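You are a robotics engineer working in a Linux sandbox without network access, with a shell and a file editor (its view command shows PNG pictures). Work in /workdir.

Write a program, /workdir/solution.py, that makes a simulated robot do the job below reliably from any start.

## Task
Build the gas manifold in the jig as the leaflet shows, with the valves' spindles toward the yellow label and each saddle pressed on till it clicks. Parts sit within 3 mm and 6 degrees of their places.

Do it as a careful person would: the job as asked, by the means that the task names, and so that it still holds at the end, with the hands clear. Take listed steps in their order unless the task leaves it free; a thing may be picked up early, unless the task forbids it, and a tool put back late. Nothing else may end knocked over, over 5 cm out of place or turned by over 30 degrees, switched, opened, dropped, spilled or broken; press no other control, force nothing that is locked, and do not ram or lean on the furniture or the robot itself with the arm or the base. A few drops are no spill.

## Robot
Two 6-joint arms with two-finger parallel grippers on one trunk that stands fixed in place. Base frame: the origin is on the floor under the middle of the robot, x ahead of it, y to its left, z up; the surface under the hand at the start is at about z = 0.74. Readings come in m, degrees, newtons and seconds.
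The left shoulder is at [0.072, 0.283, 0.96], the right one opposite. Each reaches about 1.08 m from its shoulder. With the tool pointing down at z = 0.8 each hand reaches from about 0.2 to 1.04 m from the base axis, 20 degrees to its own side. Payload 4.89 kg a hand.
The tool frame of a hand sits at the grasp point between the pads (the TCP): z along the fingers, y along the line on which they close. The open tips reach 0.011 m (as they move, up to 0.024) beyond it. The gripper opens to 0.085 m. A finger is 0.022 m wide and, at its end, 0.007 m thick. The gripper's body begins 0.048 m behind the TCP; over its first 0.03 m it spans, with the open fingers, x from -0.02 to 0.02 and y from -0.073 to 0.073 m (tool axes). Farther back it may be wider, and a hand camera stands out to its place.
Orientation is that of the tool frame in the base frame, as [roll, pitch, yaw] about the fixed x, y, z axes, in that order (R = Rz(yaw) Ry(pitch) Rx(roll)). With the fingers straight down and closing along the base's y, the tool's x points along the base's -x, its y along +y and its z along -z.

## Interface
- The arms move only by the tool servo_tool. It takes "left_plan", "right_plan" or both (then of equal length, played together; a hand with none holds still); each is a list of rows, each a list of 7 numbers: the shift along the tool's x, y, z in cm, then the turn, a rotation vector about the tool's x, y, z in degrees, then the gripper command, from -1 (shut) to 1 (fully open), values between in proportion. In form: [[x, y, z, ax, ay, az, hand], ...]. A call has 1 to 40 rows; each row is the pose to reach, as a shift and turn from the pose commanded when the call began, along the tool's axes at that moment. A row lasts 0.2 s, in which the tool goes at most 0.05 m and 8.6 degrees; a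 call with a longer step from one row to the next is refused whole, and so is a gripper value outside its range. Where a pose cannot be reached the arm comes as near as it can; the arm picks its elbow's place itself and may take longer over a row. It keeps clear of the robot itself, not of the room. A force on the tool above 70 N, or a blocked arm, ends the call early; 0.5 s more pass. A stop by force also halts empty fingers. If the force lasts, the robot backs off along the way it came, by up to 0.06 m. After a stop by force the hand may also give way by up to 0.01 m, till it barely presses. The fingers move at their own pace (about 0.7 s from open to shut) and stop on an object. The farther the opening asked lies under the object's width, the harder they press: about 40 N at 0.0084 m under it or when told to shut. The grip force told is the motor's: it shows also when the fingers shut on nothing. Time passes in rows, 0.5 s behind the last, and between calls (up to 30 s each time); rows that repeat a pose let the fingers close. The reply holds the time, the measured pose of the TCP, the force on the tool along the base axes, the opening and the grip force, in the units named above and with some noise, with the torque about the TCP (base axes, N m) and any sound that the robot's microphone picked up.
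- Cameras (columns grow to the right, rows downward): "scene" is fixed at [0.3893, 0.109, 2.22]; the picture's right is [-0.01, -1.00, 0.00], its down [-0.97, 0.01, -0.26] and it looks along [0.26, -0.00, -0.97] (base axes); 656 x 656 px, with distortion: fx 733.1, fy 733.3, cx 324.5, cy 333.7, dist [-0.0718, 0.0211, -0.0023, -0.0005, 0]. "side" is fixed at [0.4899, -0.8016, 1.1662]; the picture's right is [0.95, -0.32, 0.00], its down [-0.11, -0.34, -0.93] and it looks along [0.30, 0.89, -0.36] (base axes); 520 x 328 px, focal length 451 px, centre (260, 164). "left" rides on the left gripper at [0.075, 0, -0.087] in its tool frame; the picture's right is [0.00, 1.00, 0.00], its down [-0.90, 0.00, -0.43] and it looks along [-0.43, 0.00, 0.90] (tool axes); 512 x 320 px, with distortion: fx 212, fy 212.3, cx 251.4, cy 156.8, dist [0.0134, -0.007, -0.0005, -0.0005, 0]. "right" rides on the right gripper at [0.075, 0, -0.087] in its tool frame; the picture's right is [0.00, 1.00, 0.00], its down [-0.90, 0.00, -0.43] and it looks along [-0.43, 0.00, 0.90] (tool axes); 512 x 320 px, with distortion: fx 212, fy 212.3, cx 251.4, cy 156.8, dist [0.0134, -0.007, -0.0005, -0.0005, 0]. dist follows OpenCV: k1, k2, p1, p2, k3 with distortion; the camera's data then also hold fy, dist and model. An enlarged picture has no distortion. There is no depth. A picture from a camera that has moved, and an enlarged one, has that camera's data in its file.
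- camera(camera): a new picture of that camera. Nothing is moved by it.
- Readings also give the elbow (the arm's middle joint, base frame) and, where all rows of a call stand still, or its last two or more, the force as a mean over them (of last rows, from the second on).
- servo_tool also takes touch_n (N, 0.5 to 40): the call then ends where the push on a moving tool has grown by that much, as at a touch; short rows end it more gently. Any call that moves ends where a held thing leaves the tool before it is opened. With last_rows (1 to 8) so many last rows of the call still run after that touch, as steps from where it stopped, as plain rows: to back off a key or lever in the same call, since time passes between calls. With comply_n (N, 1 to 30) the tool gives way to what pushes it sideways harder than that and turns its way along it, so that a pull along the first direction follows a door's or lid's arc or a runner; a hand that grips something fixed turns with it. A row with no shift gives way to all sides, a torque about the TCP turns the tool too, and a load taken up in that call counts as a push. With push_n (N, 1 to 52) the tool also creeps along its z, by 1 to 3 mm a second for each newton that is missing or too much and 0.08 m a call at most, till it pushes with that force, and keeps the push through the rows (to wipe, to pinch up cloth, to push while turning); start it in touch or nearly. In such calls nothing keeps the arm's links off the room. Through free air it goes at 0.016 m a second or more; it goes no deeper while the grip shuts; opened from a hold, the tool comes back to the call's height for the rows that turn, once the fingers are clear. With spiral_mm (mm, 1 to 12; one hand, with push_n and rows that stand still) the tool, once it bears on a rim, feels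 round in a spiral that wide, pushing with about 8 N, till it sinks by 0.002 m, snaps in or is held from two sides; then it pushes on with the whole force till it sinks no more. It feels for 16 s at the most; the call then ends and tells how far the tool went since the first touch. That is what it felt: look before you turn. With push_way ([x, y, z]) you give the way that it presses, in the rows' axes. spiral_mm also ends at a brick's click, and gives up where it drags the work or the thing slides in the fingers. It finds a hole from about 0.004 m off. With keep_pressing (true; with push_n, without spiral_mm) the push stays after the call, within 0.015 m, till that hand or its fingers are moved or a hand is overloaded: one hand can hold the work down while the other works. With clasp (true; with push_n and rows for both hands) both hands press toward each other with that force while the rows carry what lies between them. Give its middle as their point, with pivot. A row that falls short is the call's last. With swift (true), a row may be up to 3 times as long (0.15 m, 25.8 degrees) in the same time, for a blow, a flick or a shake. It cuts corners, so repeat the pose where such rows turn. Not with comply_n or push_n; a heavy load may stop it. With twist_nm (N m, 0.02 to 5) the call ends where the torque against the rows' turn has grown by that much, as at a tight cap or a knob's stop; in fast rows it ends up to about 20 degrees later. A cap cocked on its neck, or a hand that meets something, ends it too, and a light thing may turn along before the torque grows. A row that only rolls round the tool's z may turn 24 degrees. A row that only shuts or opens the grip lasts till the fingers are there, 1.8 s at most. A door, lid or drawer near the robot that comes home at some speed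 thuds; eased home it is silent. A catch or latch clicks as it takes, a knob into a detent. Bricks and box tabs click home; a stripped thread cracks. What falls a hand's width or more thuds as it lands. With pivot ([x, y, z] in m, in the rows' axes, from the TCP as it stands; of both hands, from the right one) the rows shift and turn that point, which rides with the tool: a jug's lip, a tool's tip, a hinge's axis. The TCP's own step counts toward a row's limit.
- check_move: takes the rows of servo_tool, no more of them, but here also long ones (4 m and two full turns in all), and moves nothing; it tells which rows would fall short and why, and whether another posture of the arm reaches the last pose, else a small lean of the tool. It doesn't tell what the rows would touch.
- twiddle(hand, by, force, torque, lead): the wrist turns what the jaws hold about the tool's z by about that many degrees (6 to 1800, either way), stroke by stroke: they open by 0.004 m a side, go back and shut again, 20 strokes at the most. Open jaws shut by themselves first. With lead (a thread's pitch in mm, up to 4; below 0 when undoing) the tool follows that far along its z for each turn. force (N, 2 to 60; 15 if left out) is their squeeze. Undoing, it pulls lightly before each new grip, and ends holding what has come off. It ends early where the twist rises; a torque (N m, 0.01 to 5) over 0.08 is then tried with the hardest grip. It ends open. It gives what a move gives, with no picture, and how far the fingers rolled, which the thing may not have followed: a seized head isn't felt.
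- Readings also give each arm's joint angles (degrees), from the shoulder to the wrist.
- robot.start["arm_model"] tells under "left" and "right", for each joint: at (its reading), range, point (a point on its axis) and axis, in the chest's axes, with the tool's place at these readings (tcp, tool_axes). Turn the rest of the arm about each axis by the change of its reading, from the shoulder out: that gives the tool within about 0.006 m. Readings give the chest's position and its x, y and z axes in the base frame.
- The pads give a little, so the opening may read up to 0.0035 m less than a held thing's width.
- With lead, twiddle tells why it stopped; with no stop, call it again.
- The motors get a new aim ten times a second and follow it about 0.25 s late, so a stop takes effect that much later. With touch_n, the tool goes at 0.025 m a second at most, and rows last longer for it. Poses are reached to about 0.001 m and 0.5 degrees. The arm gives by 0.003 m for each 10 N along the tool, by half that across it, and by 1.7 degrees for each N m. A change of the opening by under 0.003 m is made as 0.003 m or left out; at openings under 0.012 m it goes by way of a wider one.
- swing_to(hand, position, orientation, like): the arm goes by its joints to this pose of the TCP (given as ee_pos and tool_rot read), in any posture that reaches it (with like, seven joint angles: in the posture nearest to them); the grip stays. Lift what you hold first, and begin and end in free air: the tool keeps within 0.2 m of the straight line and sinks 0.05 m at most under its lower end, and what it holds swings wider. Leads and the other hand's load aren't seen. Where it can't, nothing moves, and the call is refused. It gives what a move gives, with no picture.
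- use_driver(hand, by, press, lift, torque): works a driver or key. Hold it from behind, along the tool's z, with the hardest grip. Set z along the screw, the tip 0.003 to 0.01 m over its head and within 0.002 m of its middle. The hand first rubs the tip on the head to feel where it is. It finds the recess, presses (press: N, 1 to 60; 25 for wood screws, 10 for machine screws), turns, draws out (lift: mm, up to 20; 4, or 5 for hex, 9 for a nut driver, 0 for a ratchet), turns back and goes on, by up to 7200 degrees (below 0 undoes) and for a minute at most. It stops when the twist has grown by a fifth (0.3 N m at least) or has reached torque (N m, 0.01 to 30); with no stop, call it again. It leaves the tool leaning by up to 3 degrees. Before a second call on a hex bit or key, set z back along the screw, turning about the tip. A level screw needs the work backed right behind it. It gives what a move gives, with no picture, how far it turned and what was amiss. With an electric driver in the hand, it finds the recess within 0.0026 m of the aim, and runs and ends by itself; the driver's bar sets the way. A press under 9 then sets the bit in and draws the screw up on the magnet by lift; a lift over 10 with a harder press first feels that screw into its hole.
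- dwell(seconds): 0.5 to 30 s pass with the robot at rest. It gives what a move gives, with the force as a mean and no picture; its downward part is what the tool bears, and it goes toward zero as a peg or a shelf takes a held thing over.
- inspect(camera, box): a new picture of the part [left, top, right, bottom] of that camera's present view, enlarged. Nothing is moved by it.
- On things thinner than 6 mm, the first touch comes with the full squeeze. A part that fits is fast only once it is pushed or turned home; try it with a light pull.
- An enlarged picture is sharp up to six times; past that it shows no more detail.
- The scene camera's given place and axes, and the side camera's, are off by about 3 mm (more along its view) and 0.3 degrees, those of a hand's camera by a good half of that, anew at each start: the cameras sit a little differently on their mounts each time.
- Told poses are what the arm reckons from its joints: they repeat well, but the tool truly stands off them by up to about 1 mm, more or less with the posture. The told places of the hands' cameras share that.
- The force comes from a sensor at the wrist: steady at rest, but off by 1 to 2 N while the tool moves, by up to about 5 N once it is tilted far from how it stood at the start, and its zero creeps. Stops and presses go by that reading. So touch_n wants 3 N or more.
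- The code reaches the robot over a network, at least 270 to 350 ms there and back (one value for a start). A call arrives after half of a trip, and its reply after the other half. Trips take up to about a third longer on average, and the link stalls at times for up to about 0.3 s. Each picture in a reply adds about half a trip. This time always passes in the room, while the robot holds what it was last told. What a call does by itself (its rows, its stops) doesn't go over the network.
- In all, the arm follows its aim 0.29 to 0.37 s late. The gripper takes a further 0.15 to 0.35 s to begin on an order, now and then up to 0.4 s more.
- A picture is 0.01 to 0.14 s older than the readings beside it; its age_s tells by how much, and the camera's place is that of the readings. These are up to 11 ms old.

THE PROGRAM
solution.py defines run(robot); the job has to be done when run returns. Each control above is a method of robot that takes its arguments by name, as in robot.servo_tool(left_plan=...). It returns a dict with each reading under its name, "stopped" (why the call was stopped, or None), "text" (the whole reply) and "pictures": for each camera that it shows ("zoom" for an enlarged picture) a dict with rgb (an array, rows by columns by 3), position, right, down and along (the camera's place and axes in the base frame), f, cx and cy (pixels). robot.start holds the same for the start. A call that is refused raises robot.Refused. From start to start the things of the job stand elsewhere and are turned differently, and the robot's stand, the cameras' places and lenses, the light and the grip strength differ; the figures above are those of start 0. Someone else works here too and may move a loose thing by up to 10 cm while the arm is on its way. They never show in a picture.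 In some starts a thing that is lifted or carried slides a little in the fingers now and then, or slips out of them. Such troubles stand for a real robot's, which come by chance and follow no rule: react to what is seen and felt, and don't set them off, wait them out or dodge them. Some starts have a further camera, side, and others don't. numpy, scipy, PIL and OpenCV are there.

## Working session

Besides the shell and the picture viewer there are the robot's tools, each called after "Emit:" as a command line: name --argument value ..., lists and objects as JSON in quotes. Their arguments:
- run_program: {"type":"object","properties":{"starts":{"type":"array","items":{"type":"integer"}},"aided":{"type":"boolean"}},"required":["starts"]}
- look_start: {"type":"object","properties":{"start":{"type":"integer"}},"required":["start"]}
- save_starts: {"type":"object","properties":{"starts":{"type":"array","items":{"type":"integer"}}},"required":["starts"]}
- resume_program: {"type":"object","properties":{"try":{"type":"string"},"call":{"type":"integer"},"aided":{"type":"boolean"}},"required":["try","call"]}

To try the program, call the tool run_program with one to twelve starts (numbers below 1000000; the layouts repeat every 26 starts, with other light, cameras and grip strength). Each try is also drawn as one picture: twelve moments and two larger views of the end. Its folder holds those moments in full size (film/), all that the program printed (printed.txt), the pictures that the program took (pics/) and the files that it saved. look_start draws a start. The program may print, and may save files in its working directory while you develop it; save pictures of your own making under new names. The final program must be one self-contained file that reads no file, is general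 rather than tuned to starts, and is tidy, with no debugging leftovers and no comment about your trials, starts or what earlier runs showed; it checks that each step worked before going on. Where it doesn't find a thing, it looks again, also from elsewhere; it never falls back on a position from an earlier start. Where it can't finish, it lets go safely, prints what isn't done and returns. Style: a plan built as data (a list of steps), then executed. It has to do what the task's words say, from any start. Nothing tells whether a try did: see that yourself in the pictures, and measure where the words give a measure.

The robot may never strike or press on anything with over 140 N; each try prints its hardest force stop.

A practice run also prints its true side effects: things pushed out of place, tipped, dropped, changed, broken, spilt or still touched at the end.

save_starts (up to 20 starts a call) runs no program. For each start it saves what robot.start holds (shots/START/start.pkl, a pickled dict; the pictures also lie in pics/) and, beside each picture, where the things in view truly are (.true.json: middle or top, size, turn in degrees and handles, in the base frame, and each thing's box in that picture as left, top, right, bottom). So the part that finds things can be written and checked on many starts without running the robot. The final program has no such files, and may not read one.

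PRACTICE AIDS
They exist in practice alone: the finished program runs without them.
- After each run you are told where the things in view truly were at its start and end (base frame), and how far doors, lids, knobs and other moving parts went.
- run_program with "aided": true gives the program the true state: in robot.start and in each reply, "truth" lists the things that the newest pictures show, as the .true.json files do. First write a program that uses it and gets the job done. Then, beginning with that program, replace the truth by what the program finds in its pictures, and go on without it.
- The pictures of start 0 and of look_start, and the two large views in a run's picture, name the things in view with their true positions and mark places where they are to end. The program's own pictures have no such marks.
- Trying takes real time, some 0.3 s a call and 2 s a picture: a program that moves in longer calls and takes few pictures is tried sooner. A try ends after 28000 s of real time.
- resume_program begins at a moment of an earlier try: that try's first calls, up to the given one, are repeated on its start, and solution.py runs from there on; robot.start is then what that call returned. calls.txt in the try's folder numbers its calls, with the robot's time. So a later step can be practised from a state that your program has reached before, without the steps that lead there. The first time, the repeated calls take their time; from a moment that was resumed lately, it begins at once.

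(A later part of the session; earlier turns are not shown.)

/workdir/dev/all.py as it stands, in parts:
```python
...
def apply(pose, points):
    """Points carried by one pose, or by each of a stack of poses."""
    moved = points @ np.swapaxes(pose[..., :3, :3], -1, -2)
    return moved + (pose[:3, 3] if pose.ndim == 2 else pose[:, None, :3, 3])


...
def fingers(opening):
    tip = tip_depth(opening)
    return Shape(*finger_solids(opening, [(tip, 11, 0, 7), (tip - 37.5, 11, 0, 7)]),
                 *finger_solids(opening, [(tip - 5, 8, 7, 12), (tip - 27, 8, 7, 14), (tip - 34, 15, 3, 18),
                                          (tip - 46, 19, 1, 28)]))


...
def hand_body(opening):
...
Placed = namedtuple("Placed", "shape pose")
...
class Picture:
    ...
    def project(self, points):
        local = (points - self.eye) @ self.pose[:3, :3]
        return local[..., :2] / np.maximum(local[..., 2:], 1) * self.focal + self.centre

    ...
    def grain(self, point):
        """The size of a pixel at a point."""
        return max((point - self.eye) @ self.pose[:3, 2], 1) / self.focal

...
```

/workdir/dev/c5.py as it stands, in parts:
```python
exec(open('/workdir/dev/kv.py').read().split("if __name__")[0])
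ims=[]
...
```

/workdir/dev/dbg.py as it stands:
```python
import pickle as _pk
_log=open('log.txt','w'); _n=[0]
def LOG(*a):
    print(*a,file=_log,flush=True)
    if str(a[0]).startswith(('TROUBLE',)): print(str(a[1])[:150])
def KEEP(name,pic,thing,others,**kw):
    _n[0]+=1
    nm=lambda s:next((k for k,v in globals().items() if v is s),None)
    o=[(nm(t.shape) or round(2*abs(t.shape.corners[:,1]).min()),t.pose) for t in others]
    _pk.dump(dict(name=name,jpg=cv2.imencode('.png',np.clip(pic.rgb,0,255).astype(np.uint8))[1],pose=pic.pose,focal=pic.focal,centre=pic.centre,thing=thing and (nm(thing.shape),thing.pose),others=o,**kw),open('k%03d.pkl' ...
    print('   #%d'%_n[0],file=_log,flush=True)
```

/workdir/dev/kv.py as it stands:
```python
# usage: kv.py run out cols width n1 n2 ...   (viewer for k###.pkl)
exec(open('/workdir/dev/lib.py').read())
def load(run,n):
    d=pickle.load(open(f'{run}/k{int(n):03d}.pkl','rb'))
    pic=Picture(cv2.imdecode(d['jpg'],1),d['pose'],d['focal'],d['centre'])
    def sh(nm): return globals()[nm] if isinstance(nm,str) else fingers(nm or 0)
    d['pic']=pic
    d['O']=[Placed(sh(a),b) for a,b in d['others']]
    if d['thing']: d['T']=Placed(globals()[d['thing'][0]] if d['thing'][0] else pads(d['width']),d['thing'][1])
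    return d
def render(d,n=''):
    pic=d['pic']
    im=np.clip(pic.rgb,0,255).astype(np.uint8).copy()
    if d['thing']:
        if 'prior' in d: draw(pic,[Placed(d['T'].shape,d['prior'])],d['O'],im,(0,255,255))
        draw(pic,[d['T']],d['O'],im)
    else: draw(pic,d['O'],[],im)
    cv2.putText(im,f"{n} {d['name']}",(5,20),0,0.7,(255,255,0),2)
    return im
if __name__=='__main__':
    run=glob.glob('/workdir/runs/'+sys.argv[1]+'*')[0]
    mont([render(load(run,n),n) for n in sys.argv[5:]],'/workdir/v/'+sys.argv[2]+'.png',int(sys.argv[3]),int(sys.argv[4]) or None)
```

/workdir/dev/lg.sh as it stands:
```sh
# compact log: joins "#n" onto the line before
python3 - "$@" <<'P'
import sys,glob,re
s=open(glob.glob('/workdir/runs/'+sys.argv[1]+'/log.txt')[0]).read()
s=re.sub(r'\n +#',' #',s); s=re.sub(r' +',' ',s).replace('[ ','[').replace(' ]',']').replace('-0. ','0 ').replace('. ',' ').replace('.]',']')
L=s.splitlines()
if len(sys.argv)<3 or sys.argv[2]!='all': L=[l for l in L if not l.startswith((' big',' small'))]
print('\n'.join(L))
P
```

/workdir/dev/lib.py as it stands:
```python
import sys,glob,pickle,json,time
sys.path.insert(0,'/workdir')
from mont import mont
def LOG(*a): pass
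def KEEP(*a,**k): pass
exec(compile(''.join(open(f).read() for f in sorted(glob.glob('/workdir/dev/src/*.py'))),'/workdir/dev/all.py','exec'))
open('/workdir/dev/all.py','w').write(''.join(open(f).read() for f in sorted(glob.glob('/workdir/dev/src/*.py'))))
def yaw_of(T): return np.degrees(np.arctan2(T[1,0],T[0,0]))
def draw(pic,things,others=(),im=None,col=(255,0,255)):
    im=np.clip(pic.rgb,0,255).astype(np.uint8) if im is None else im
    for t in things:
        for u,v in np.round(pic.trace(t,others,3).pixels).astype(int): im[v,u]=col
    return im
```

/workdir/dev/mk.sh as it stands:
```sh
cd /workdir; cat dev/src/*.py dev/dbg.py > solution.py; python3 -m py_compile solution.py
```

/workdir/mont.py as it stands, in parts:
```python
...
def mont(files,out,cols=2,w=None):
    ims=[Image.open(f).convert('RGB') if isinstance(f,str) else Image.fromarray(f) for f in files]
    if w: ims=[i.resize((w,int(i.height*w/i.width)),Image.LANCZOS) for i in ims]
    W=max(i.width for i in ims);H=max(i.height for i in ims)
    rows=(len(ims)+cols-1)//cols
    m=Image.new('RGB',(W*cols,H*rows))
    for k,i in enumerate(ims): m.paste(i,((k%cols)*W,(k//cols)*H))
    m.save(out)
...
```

View /workdir/v/a.png

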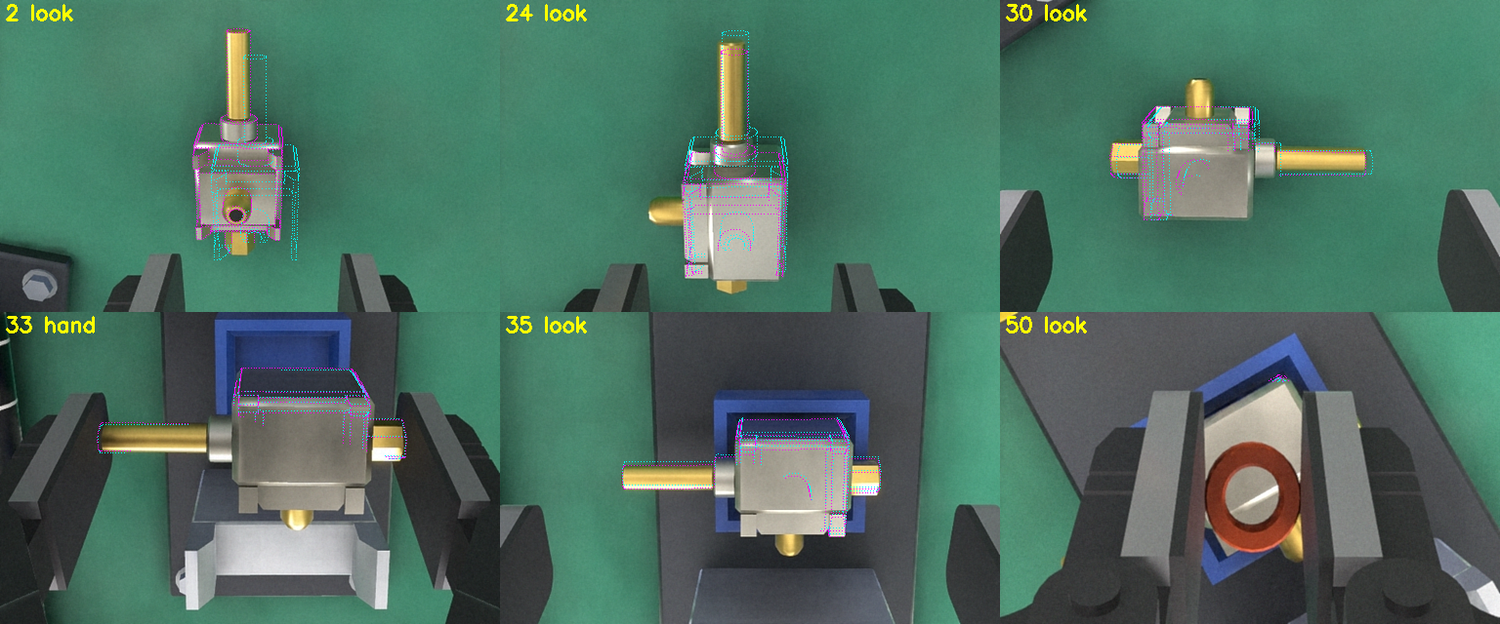

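```bash
cd /workdir && sh dev/lg.sh 015_start6 | awk '/LEG.*saddle 1/{p=1} p' | cut -c1-170 | head -90; echo; sh dev/lg.sh 015_start6 | grep -n "TROUBLE\|!!" | cut -c1-170 | head -30
```

```text
LEG t 417.2 saddle 1 clicked on R [649 -231] w 25.6 c 10.9 tilt [45 -45] [690 -50]
 look saddle 1.33 [-0.1 1.4 0] [-0.1 0 0.1] #41
 shut 25.6 32.0 [0.2 0.1 -0.2]
 hand 0.79 [-0.5 0 0.2] [0.5 4.5 0.3] 25.6 #42
 lowered False [-0.6 0.2 0.1] [-1.8, 1.6, 0.3]
LEG t 450.4 saddle 1 clicked on L [690 -50] w 25.6 c 1.8 tilt [15 15] 
 look saddle 0.0 [-8.4 -8.3 0] [0 0 -7] #43
 look saddle 0.0 [-8.4 -8.3 0] [0 0 -7] #44
TROUBLE saddle 1 clicked on: the saddle isn't where it was
 seated? 0.39
LEG t 478.8 saddle 1 clicked on L [722 34] w 25.6 c 1.8 tilt [15 15] 
 look saddle 1.0 [1.4 -0.6 -0] [-0.1 0.1 0.8] #46
 shut 25.2 32.3 [-0.6 0.3 0.4]
 hand 0.66 [0.2 0.1 -0.4] [-0.6 -0.4 0.4] 25.2 #47
 look jig 0.78 [0.9 0 -0] [0 0 -0.2] #48
 lowered True [0.3 -0.3 1.2] [0.7, -0.2, 0.5]
 !! ['heard: snap'] stopped in row 14 (left hand): the force on the tool changed by as much as was asked; the commanded pose now l
 press 20 816.2
LEG t 546.7 saddle 2 clicked on R [934 -65] w 25.6 c 11.7 tilt [15 15] [705 0]
 look saddle 1.23 [-0.4 1.9 0] [0 -0.1 -0.5] #49
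 shut 26.0 34.6 [-0.3 0 0.1]
 hand 1.07 [0.5 -0.2 -0.3] [0.5 0.3 -0.1] 26.0 #50
 lowered True [0 -0.1 0.1] [0.4, 0.7, 0.6]
LEG t 602.1 saddle 2 clicked on L [705 0] w 25.6 c 5.3 tilt [-45 45] 
 look saddle 1.24 [0.4 0.2 0.2] [0 0 -0.1] #51
 shut 25.2 34.0 [0 0.3 -0.2]
 hand 0.75 [0.5 0.1 1.8] [-0.5 8.8 -0.3] 25.2 #52
 look jig 0.8 [0.8 0.6 -0.1] [0 0 0] #53
 lowered True [0.1 0.2 4.6] [2.4, -0.7, -0.1]
 press 20 816.2
 press 28 813.7
 press 38 804.6
 hand 0.92 [0.7 0.1 -9.5] [-0.4 10.3 0.3] 26.8 #54
 look jig 0.74 [-0.2 -0.2 -0.1] [0 0 0] #55
 lowered True [0.1 0.2 8.9] [3.0, -0.5, -2.9]
 hand 0.95 [1 -6.1 -8.2] [1.4 15 0.7] 26.8 #56
 look jig 0.75 [0 0 -0.2] [0 0 -0] #57
 lowered True [0.5 0.5 24.4] [2.5, 1.2, -2.8]
 aside True 26.8 [824 49 851]
 !! [] stopped in row 14 (left hand): the held thing left the tool; the commanded pose is now the measured one
TROUBLE saddle 2 clicked on: stopped in row 14 (left hand): the held thing left the tool; the commanded pose is now the measured one
 seated? 0.16
LEG t 691.1 saddle 2 clicked on R [663 -162] w 25.6 c 10.8 tilt [0 0] [705 -130]
 look saddle 1.24 [0.4 0.6 0] [0 0 0.5] #59
 shut 26.0 34.2 [0.3 -0.5 -0.6]
 hand 1.01 [0.4 -0.2 0.5] [0.1 0.2 0.5] 26.0 #60
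 lowered True [0.1 0.2 0.3] [1.2, 1.6, 1.0]
LEG t 756.7 saddle 2 clicked on L [705 -130] w 25.6 c 5.3 tilt [-45 45] 
 look saddle 1.23 [0.9 0.8 0.1] [0 -0.1 0.2] #61
 shut 25.2 32.2 [-0.2 -0.8 -0.1]
 hand 0.89 [0.2 0.3 1.3] [0.1 9.3 -0.2] 25.2 #62
 look jig 0.86 [-0.2 0.2 -0.1] [0 0 0] #63
 lowered False [0.2 0.1 -1.4] [2.4, -0.3, -0.7]
 press 20 795.8
 press 28 790.7
 press 38 789.8
 hand 0.9 [-0.1 0.1 -1.8] [-0.6 8.7 0.1] 25.6 #64
 look jig 0.87 [0 0.2 -0.1] [0 0 0] #65
 lowered False [-0.1 -0.5 -1.8] [2.6, -0.4, -1.0]
 press 20 792.5
 press 28 789.7
 press 38 789.6
 hand 0.92 [-0.1 0.1 -2] [-0.8 8.9 0.1] 25.6 #66
 look jig 0.8 [0.1 0 -0] [0 0 -0] #67
 lowered False [0.2 -0.8 -1.4] [2.5, -0.6, -0.9]
 press 20 792.8
 press 28 789.9
 press 38 789.7
 aside True 25.6 [830 53 856]
 lowered False [0.1 -0.1 -1] [0.7, -1.1, -2.9]
TROUBLE saddle 2 clicked on: the saddle wouldn't go into its place
 seated? 0.16
LEG t 884.2 saddle 2 clicked on L [691 -100] w 25.6 c 2.9 tilt [15 15] 
 look saddle 1.09 [0.5 -0.3 -0] [-0.1 0.1 -0] #69
 shut 25.2 33.7 [0 0.4 -0]
 hand 0.87 [0.2 0.2 -0] [-0.5 -0.3 0.1] 25.2 #70
 look jig 0.82 [0.1 0.1 0.1] [0 0 0] #71
 lowered False [0.3 0.3 -1.8] [1.6, 0.4, -0.2]
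 press 20 799.0
 press 28 797.2
 press 38 789.9
 hand 0.79 [0.1 -0.1 -4.8] [-0.9 -0.9 0.1] 25.6 #72
 look jig 0.85 [0 0 0] [0 0 0] #73
 lowered False [0.6 0.2 -1.2] [1.8, 0.6, -0.1]
 press 20 795.1
 press 28 789.9
 press 38 790.0
 hand 0.82 [0.1 -0.1 -4.9] [-0.9 -0.8 0.2] 25.6 #74
 look jig 0.86 [0.2 -0.4 0.1] [0 0 -0] #75
 lowered False [0.2 -0.4 -1.3] [1.5, -0.1, -0.3]

42: !! [] stopped in row 2 (right hand): the held thing left the tool; the commanded pose is now the measured one
43:TROUBLE seal 2 on its spigot: stopped in row 2 (right hand): the held thing left the tool; the commanded pose is now the measured one
81:TROUBLE saddle 1 clicked on: the saddle isn't where it was
89: !! ['heard: snap'] stopped in row 14 (left hand): the force on the tool changed by as much as was asked; the commanded pose now l
112: !! [] stopped in row 14 (left hand): the held thing left the tool; the commanded pose is now the measured one
113:TROUBLE saddle 2 clicked on: stopped in row 14 (left hand): the held thing left the tool; the commanded pose is now the measured one
143:TROUBLE saddle 2 clicked on: the saddle wouldn't go into its place
168:TROUBLE saddle 2 clicked on: the saddle wouldn't go into its place
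198:TROUBLE saddle 2 clicked on: the saddle wouldn't go into its place
```

View /workdir/runs/015_start6/film.png

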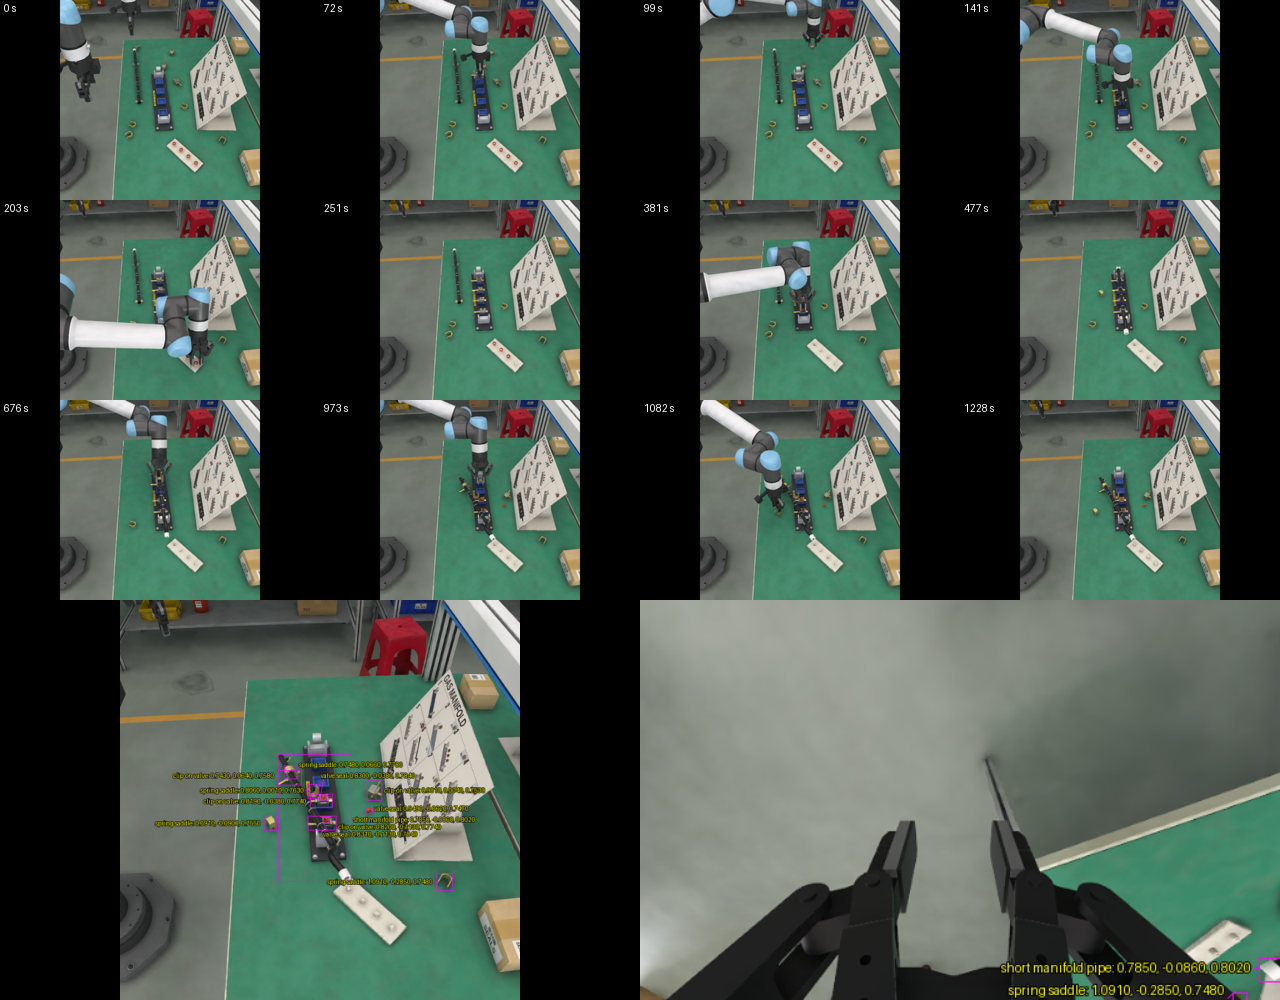

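```bash
cd /workdir && python3 - <<'E'
s=open('dev/dbg.py').read()
s=s.replace("""    o=[(nm(t.shape) or round(2*abs(t.shape.corners[:,1]).min()),t.pose) for t in others]""","""    o=[(nm(t.shape) or next((('f' if t.shape is f(w) else 'b'),w) for w in _ws(t.shape) for f in (fingers,) if t.shape is fingers(w) or t.shape is hand_body(w)),t.pose) for t in others]""")
s+='''def _ws(shape):
    w=round(2*abs(shape.corners[:,1]).min()); return [w,w-2,*range(0,87)]
'''
open('dev/dbg.py','w').write(s)
s=open('dev/kv.py').read()
s=s.replace("""    def sh(nm): return globals()[nm] if isinstance(nm,str) else fingers(nm or 0)
    d['pic']=pic
    d['O']=[Placed(sh(a),b) for a,b in d['others']]""","""    def sh(nm): return globals()[nm] if isinstance(nm,str) else (fingers if nm[0]=='f' else hand_body)(nm[1])
    d['pic']=pic
    ints=[a for a,b in d['others'] if isinstance(a,int)]
    if ints: d['others']=[(('f',ints[0]),d['others'][0][1]),(('b',ints[0]),d['others'][0][1])]+d['others'][2:]
    d['O']=[Placed(sh(a),b) for a,b in d['others']]""")
open('dev/kv.py','w').write(s)
E
python3 dev/kv.py 015_start6 a 3 520 47 52 53 54 55 56
```

```text
(no output)
```

View /workdir/v/a.png

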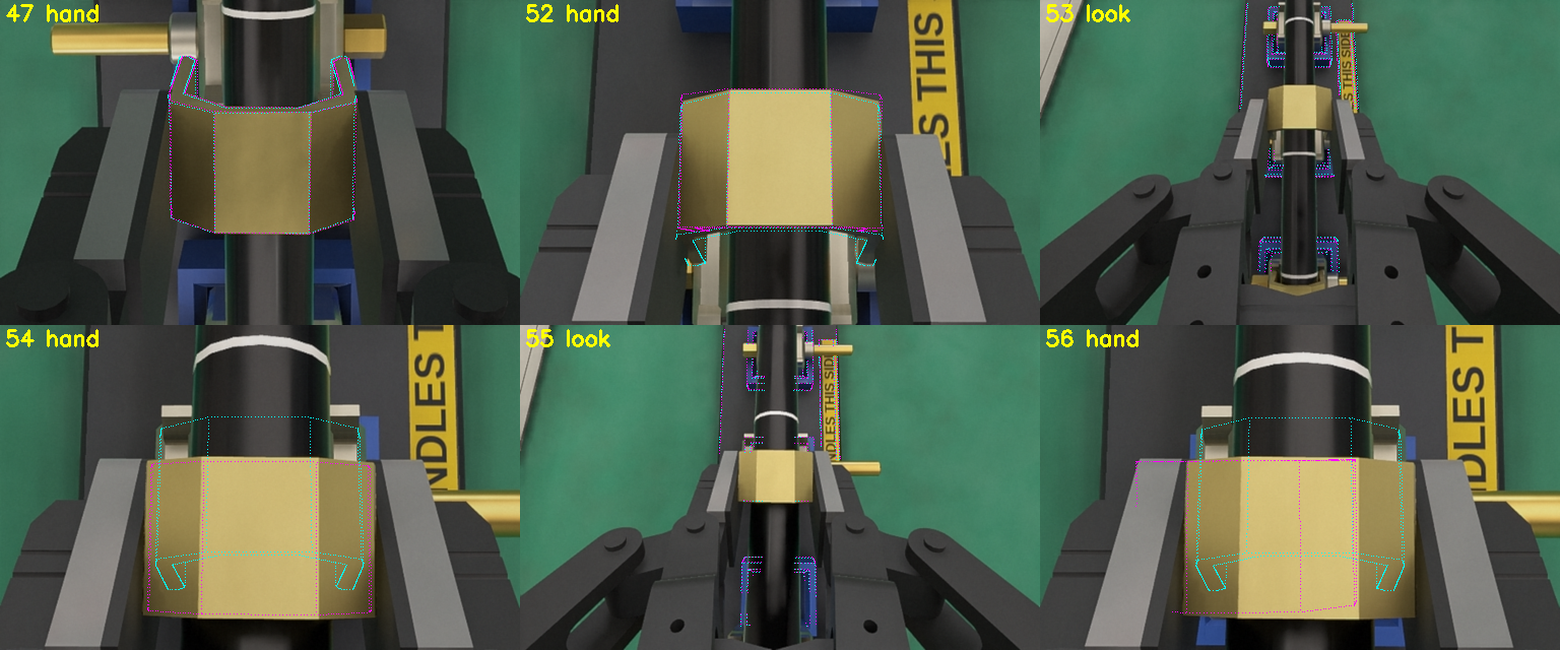

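```bash
cd /workdir && sh dev/lg.sh 015_start5 | awk '/LEG.*saddle 1/{p=1} p' | cut -c1-130 | head -80; echo; for r in 014_start0 014_start1 015_start2 015_start7 015_start4; do echo $r; sh dev/lg.sh $r | awk '/LEG.*saddle 1/{p=1} p' | grep "LEG\|hand 0\|hand 1\|lowered\|press" | sed 's/clicked on//; s/w 25.6//' | cut -c1-75 | paste -sd' ' | sed 's/LEG/\n/g' | cut -c8-230; done; python3 -c "
import json,glob
f=sorted(glob.glob('shots/*/pics/*scene.true.json')+glob.glob('shots/*/*scene.true.json'))[0]
d=json.load(open(f)); print(f); print([x for x in (d if isinstance(d,list) else d.get('things',d)) if 'saddle' in str(x)][:2])"
```

```text
LEG t 439.2 saddle 1 clicked on R [906 -354] w 25.6 c 5.3 tilt [-45 45] 
 look saddle 1.2 [1.2 -1.2 0] [0 0.1 0.1] #42
 shut 25.2 27.5 [0.1 -0.4 0.4]
 hand 0.69 [-0.1 0.4 1] [0.6 8.6 -0.9] 25.2 #43
 look jig 0.86 [0.1 1 0] [0 0 0.2] #44
 lowered True [0.9 0.6 5.5] [-0.5, 0.6, 3.3]
 press 20 816.2
 press 28 808.4
 press 38 801.0
 hand 1.04 [4.9 0.4 -7.1] [0.7 -7.5 -0.5] 26.0 #45
 look jig 0.84 [0.2 0.3 0.1] [0 0 0] #46
 lowered False [0 0.3 -0.4] [-0.4, 2.0, 5.3]
 press 20 798.8
 press 28 798.4
 press 38 798.2
 hand 0.8 [5.2 0.5 -5] [0.8 5.7 -0.3] 26.0 #47
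 look jig 0.79 [0.2 -0.2 -0] [0 0 -0.1] #48
 lowered True [0.1 0.3 9.1] [0.2, 0.4, 1.9]
 aside True 26.0 [830 145 850]
 lowered False [0.9 0.5 -1.5] [-1.1, 1.8, 3.2]
TROUBLE saddle 1 clicked on: the saddle wouldn't go into its place
 seated? 0.2
LEG t 544.1 saddle 1 clicked on R [845 -391] w 25.6 c 2.1 tilt [30 30] 
 look saddle 1.02 [0.3 -2.5 0] [-0.1 0 0.7] #50
 shut 25.7 26.7 [0.1 -0.4 -0.5]
 hand 0.82 [-0.6 0.3 0.3] [0 0.1 0.1] 25.7 #51
 look jig 0.74 [-0.4 0.6 -0] [0 0 -0] #52
 lowered True [0.7 -0.3 8.5] [-0.1, 1.4, 1.1]
 hand 0.8 [-0.5 0.1 0.4] [-0.1 0.2 0.1] 25.7 #53
 look jig 0.76 [0.1 -0.2 -0] [0 0 0] #54
 lowered True [-0.1 -0.2 8.1] [-0.3, 1.9, 2.9]
 hand 0.83 [-0.5 0.2 0.4] [0 0 0.1] 25.7 #55
 look jig 0.74 [0 0 0.1] [0 0 -0] #56
 lowered True [0.1 -0.4 7.4] [-0.5, 1.0, 0.8]
 aside True 25.7 [829 155 851]
 lowered True [0.3 -0.4 0.6] [-0.5, 1.3, 2.9]
TROUBLE saddle 1 clicked on: the saddle wouldn't go into its place
 seated? 0.25
LEG t 645.6 saddle 1 clicked on R [840 -387] w 25.6 c 3.5 tilt [-30 -30] 
 look saddle 1.25 [-0.1 -3.4 -0.1] [-0.2 -0.1 0.9] #58
 shut 25.7 27.4 [-0.2 0.1 -0.3]
 hand 1.08 [-0.1 0.2 0.4] [-0.3 -0.3 -0.1] 25.7 #59
 look jig 0.67 [0.2 -0.8 0.1] [0 0 -0.1] #60
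 lowered True [0.3 0.2 1.4] [-0.6, 1.0, 2.7]
 !! ['heard: snap'] stopped in row 16 (right hand): the force on the tool changed by as much as was asked; the commanded pose now 
 press 20 805.5
LEG t 711.2 saddle 2 clicked on R [783 -118] w 25.6 c 5.3 tilt [-45 45] 
 look saddle 1.12 [-0.8 2.8 0.1] [-0.1 0.1 -0.5] #61
 shut 25.2 26.0 [-0.4 0.2 0.2]
 hand 0.9 [0.1 0.2 0.1] [-0.5 -0.3 -0.1] 25.2 #62
 look jig 0.69 [-0.3 0.4 0.1] [0 0 0.1] #63
 lowered True [-0.2 -0.3 1.6] [-0.8, 1.4, 3.1]
 !! ['heard: snap'] stopped in row 16 (right hand): the force on the tool changed by as much as was asked; the commanded pose now 
 press 20 809.2
LEG t 749.7 saddle 3 clicked on R [1038 -398] w 25.6 c 12.2 tilt [30 30] [888 -387]
 look saddle 1.28 [2.8 -3.4 -0] [0.1 -0.1 0.1] #64
 shut 26.0 27.5 [0.1 0.3 -0.2]
 hand 1.19 [0.4 -0.2 0.7] [0.5 3.2 -0.4] 26.0 #65
 lowered True [-0.1 0.1 0.8] [0.5, -1.3, 0.5]
LEG t 795.6 saddle 3 clicked on R [888 -387] w 25.6 c 5.3 tilt [-45 45] 
 look saddle 1.32 [0 0.7 0] [-0.2 -0.1 0.1] #66
 shut 25.2 26.3 [0.2 0.1 -0.4]
 hand 0.91 [-0.2 0.1 0.4] [0.1 0 0.2] 25.2 #67
 look jig 0.79 [-0.2 0.3 -0] [0 0 0.1] #68
 lowered True [0.5 0.1 2.3] [-0.9, 1.2, 3.4]
 !! ['heard: snap'] stopped in row 16 (right hand): the force on the tool changed by as much as was asked; the commanded pose now 
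 press 20 809.4
LEG t 831.4 saddle 4 clicked on R [835 -290] w 25.6 c 10.9 tilt [0 0] [813 -318]
 look saddle 1.2 [-2 2.1 0] [0 0.1 0.2] #69
 shut 26.0 27.6 [0.4 -0.1 0.1]
 hand 1.05 [0 0.1 0] [0.1 0.2 0.1] 26.0 #70
 lowered True [0.3 -0.6 0] [-0.5, 0.1, 0.9]
LEG t 870.0 saddle 4 clicked on L [813 -318] w 25.6 c 5.3 tilt [-45 45] 
 look saddle 1.25 [0.6 -0.6 0.2] [0 0 -0.4] #71
 shut 25.7 25.8 [-0.4 0 0.5]
 hand 0.63 [0.9 -0.1 0.9] [0 8.3 0.3] 25.7 #72
 look jig 0.67 [0.1 -0.8 0] [0 0 -0.2] #73
 lowered True [0.3 -0.6 4.8] [-1.6, -2.0, 0.8]
 press 20 815.1
 press 28 805.4

014_start0

9 saddle 1  R [674 -194]  c 5.7 tilt [-45 45]   hand 0.78 [-0.4 0 0.1] [-0.2 -0.1 -0] 25.2 #39  lowered True [0 0.1 2] [-0.4, 0.1, 1.3]  press 20 811.5 
4 saddle 2  R [955 41]  c 11.5 tilt [-30 60] [700 330]  hand 0.94 [-0.8 0 0.5] [0.2 -0.1 0.3] 25.7 #42  lowered False [-0.1 0.1 -0.3] [-0.7, -0.3, 3.1] 
8 saddle 2  L [700 330]  c 2.0 tilt [15 15]   hand 0.6 [0 0.3 0.3] [0.7 -0.7 0.2] 25.7 #44  lowered True [-0.2 -0.5 0.9] [0.8, -0.2, 0.6]  press 20 806.8 
4 saddle 3  R [926 -113]  c 11.9 tilt [15 15] [700 125]  hand 0.89 [-0.2 0 -0.6] [0.2 0.1 -0.1] 25.7 #47  lowered False [0.1 -0.2 0.2] [-1.4, 0.9, 3.2] 
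5 saddle 3  L [700 125]  c 5.4 tilt [60 -30]   hand 0.64 [2.4 0.4 2.8] [-0.1 -4.8 0.1] 25.2 #49  lowered True [0.5 0.1 2.5] [-2.0, -0.2, -0.1]  press 20 814.4 
1 saddle 4  R [936 -26]  c 12.7 tilt [-15 -15] [713 28]  hand 1.06 [0.6 0 0.1] [0.3 0.3 -0.1] 26.0 #52  lowered True [0.7 -0.1 0.1] [-0.1, 0.6, 0.5] 
2 saddle 4  L [713 28]  c 5.5 tilt [60 -30]   hand 0.75 [2 0.3 2.4] [0 -4 0.1] 25.2 #54  lowered True [-0.2 0.2 2.3] [-2.8, 0.6, -0.4]  press 20 814.0
014_start1

0 saddle 1  R [746 -430]  c 5.4 tilt [60 -30]   hand 1.0 [-0.3 -0.1 0.2] [0.2 0 -0.1] 25.4 #49  lowered False [0.5 -0.3 0.5] [-0.3, -1.3, 2.1]  press 20 806.6 
4 saddle 2  R [1031 -308] w 35.9 c 17.6 tilt [30 30] [692 -227]  hand 1.07 [-0.1 0.1 0.6] [0.3 0.2 0.5] 35.9 #52  lowered True [0.6 0.3 -0] [-1.0, -0.2, 1.1] 
0 saddle 2  R [692 -227]  c 5.4 tilt [60 -30]   hand 0.91 [0.1 0.1 0.4] [0.2 0.7 -0.1] 25.4 #54  lowered True [0.2 0.2 0.7] [0.7, -1.5, 0.7]  press 20 808.3 
9 saddle 3  R [791 -315]  c 11.2 tilt [0 0] [710 -275]  hand 1.16 [0.4 0.1 0.6] [0.5 0.5 0.2] 26.1 #57  lowered True [0.3 0 -0.6] [0.5, -0.3, 1.0] 
1 saddle 3  L [710 -275]  c 5.4 tilt [60 -30]   hand 0.73 [-0.4 0.1 0.5] [0.2 0.1 -0.2] 25.4 #59  lowered True [0 -0.8 2] [-1.2, 0.2, 3.1]  press 20 809.1 
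9 saddle 4  R [767 -383]  c 11.0 tilt [0 0] [762 -357]  hand 1.08 [0.1 -0.1 0.5] [0.1 0.6 -0] 26.1 #62  lowered False [-0.4 -0.1 -0.5] [-0.6, -0.1, 3.5] 
0 saddle 4  R [762 -357]  c 5.4 tilt [60 -30]   hand 0.82 [-0.5 0 -0.1] [0.2 0.3 0.3] 25.4 #64  lowered True [0.2 0.2 1.6] [-0.8, -0.1, 1.8]  press 20 807.8
015_start2

8 saddle 1  L [759 -104]  c 5.3 tilt [-45 45]   hand 0.98 [0 0 0.4] [0 0.2 -0.1] 25.2 #44  lowered True [0.3 0 2.6] [0.1, -0.1, -0.3]  press 20 805.5 
4 saddle 2  R [811 -257]  c 5.3 tilt [-45 45]   hand 0.96 [0.2 0 -0] [0.5 0.4 -0] 25.2 #48  lowered True [0.1 -0.5 2.1] [1.3, 0.8, 0.4]  press 20 805.3 
5 saddle 3  R [729 -137]  c 5.3 tilt [-45 45]   hand 1.02 [0.7 0 0.7] [-0.1 -0.1 0.1] 25.2 #52  lowered True [-0.3 0.2 2.4] [0.4, -0.5, 0.0]  press 20 806.3 
9 saddle 4  R [1012 -36]  c 11.0 tilt [-30 60] [710 -160]  hand 0.92 [0.6 -0.4 0] [-0.1 -0.2 0] 25.6 #56  lowered True [0.3 0.1 -0.3] [-1.1, -1.5, 1.5] 
5 saddle 4  L [710 -160]  c 2.0 tilt [15 15]   hand 0.81 [0.2 0 0.6] [0.5 -0.5 -0.1] 25.6 #58  lowered True [0.1 -0.1 1.6] [-0.9, 0.3, 1.4]  press 20 803.6
015_start7

5 saddle 1  R [662 -77]  c 5.3 tilt [-45 45]   hand 0.68 [-0.2 0.1 0.1] [0 0.6 0.1] 25.6 #39  lowered True [-0.1 -0.4 1.5] [-0.2, 2.1, 1.9]  press 20 809.2 
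6 saddle 2  L [663 -251]  c 5.3 tilt [-45 45]   hand 0.67 [-1.4 -0.1 0.2] [0 3.7 0.2] 25.2 #42  lowered True [-0.2 -0.1 2.3] [2.1, -1.4, 3.9]  press 20 810.6 
2 saddle 3  R [1004 -357]  c 5.8 tilt [-45 45]   hand 0.77 [-0.1 0 -0.1] [0 -0.2 -0.1] 25.2 #45  lowered True [0.2 -0.3 1.8] [0.7, 2.1, 1.8]  press 20 808.8 
8 saddle 4  R [762 -432]  c 10.7 tilt [-30 60] [740 -400]  hand 0.99 [0.3 0.2 0.7] [-0.2 0 -0] 25.6 #48 
1 saddle 4  R [739 -389]  c 2.0 tilt [15 15]   hand 0.74 [-0.3 -0.1 0.8] [-0.2 -1.5 0.3] 25.6 #51  lowered True [-0.1 -0.1 1.8] [0.9, -1.6, 1.5]  press 20 807.7
015_start4

0 saddle 1  R [807 -224]  c 5.3 tilt [-45 45]   hand 0.73 [0.1 0.1 0.2] [0 1.2 -0] 25.6 #48  lowered True [0.6 -0.1 2.5] [1.9, 0.3, 3.1]  press 20 809.8 
7 saddle 2  R [1075 -366] w 35.9 c 18.5 tilt [30 30] [845 -280]  hand 1.15 [0.6 -0.4 -0.1] [0.1 0.4 0.1] 35.6 #51  lowered False [-0.3 -0.2 0.1] [-1.2, -0.5, 4.1] 
6 saddle 2  R [845 -280]  c 5.3 tilt [-45 45]   hand 0.75 [0.7 0 -0.6] [0.2 0.9 -0] 25.6 #53  lowered True [-0.4 0.6 1.6] [1.5, 0.5, 1.9]  press 20 809.3 
1 saddle 3  L [960 80]  c 12.3 tilt [15 15] [703 78]  hand 0.88 [-0.1 0 0.5] [0.3 0.5 0.2] 25.6 #56  lowered True [-0.1 -0.1 -0.6] [-0.2, -0.5, 0.6] 
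4 saddle 3  R [703 78]  c 5.3 tilt [-45 45]   hand 0.77 [-0.3 -0.1 -1] [-0.1 0.1 -0.2] 25.6 #58  lowered True [-0.4 -0.1 1.1] [1.5, -0.2, 1.7]  press 20 809.8
shots/0/pics/000_scene.true.json
[{'name': 'spring saddle', 'centre': [0.682, -0.208, 0.748], 'size': [0.016, 0.026, 0.031], 'yaw': 107.0, 'tilt': 90, 'foot_top_z': [0.74, 0.756], 'box': [469, 371, 488, 389]}, {'name': 'spring saddle', 'centre': [0.951, 0.029, 0.748], 'size': [0.016, 0.026, 0.031], 'yaw': 62.0, 'tilt': 90, 'foot_top_z': [0.74, 0.756], 'box': [352, 249, 369, 265]}]
```

```bash
cd /workdir && cat > dev/z1.py <<'E'
import sys
a=sys.argv[1:]; sys.argv=['x']; __name__='z'
exec(open('/workdir/dev/kv.py').read())
ims=[]
for s in a:
    r,n=s.split(':'); d=load('/workdir/runs/'+r,n); pic=d['pic']
    c=pic.project(apply(d['T'].pose,d['T'].shape.middle)).astype(int); h=int(d['T'].shape.radius/pic.grain(apply(d['T'].pose,d['T'].shape.middle))*1.0)
    for im in (np.clip(pic.rgb*1.4,0,255).astype(np.uint8),render(d)):
        im=np.pad(im,((h,h),(h,h),(0,0)))[c[1]:c[1]+2*h,c[0]:c[0]+2*h]; im=cv2.resize(im,(380,380),interpolation=cv2.INTER_AREA); cv2.putText(im,s[4:],(5,20),0,0.6,(255,255,0),2); ims.append(im)
mont(ims,'/workdir/v/a.png',4,None)
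E
python3 dev/z1.py 015_start6:52 015_start6:62 015_start5:43 015_start5:72 015_start5:62 015_start3:70
```

```text
(no output)
```

View /workdir/v/a.png

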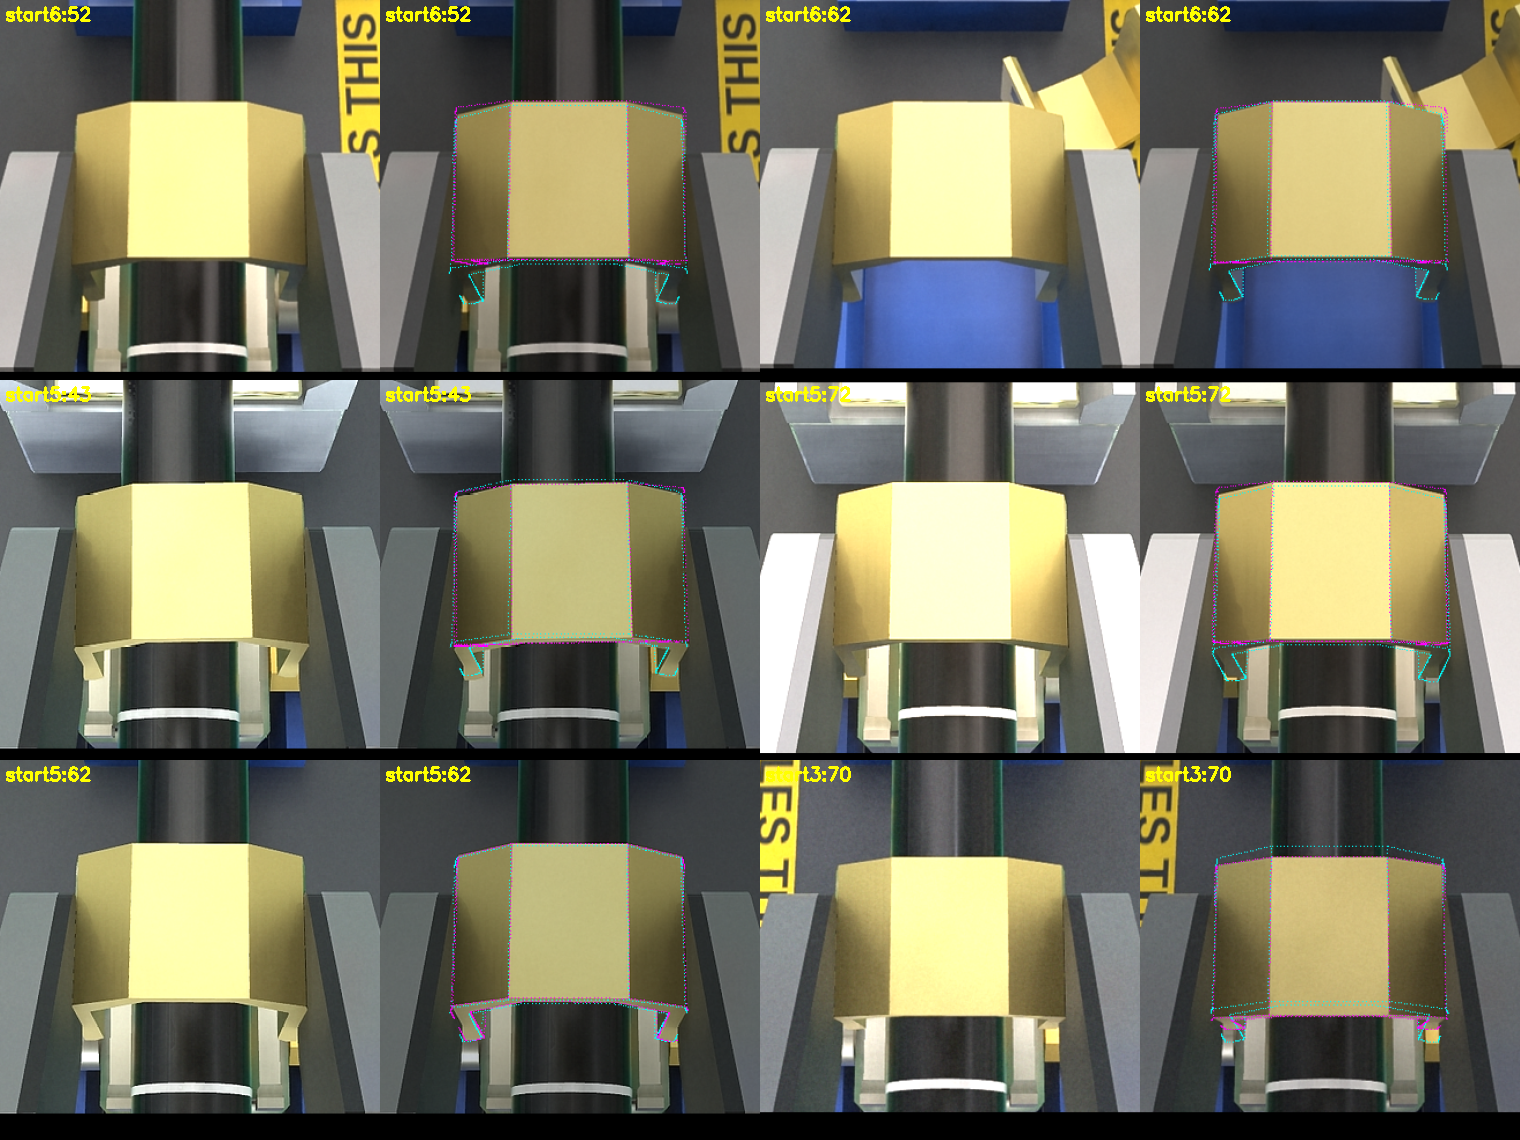

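```bash
cd /workdir && sh dev/lg.sh 015_start4 all | awk '/LEG.*saddle 3/{c++} c>=2' | cut -c1-120 | sed -n 7,40p; sh dev/lg.sh 015_start4 all | head -24 | cut -c1-100; python3 dev/kv.py 015_start4 a 2 780 1 60 65 66
```

```text
 !! ['heard: snap'] stopped in row 14 (right hand): the force on the tool changed by as much as was asked; the commanded
 press 20 809.8
 seated? 0.26
 big seal board 1.02 [954 -255]
 small saddle 0.47 [1153 -274 771]
 small valve 0.35 [1145 -325 753]
 small valve 0.48 [1155 -395 753]
 small saddle 0.54 [1172 -394 753]
 small valve 0.35 [1145 -325 753]
 small saddle 0.5 [1172 -270 753]
 small valve 0.29 [1145 -364 753]
 small saddle 0.51 [1173 -271 753]
 small valve 0.42 [1144 -277 753]
 small valve 0.48 [1180 -400 753]
 small saddle 0.56 [1149 -384 768]
 small saddle 0.54 [1172 -394 753]
 small valve 0.34 [1133 -293 753]
 small saddle 0.5 [1168 -269 768]
 small saddle 0.59 [778 -384 748]
 small saddle 0.54 [1149 -383 768]
 small saddle 0.59 [778 -384 748]
 small saddle 0.51 [1172 -270 753]
 small saddle 0.59 [778 -384 748]
 small valve 0.48 [1190 -287 753]
 small valve 0.35 [1145 -325 753]
 small valve 0.26 [1144 -324 740]
 small valve 0.41 [758 -381 753]
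 small saddle 0.59 [778 -384 748] #60 #61 #62 #63 #64 #65 #66
TROUBLE saddle 4 clicked on: no saddle was found
 seated? 0.27
 big seal board 1.02 [954 -255]
 small saddle 0.44 [1186 -274 748]
 small valve 0.35 [1145 -322 753]
 small valve 0.49 [1155 -395 753]
calib left [0.41 -1.15 -1.14] 0.51
calib right [-0.09 -0.51 1.42] 0.5
 big leaflet 1.23 [1017 156]
 big jig 0.97 [828 112]
 big seal board 1.08 [952 -244]
 big pipe 0.99 [734 -11]
 small seal 1.13 [958 -263 760]
 small seal 1.13 [973 -302 760]
 small seal 1.16 [944 -224 760]
 small seal 1.1 [929 -185 760]
 small saddle 0.47 [1151 -263 771]
 small valve 0.35 [1143 -314 753]
 small valve 0.39 [1144 -367 753]
 small saddle 0.54 [1147 -372 768]
 small valve 0.95 [953 275 740]
 small valve 0.78 [932 442 740]
 small valve 0.85 [840 376 740]
 small valve 0.94 [783 368 740]
 small saddle 0.5 [1171 -259 753]
 small valve 0.42 [1143 -268 753]
 small valve 0.41 [1143 -268 753]
 small saddle 0.54 [1147 -373 768]
 small saddle 0.5 [1171 -259 753]
 small saddle 0.81 [1074 -355 748]
```

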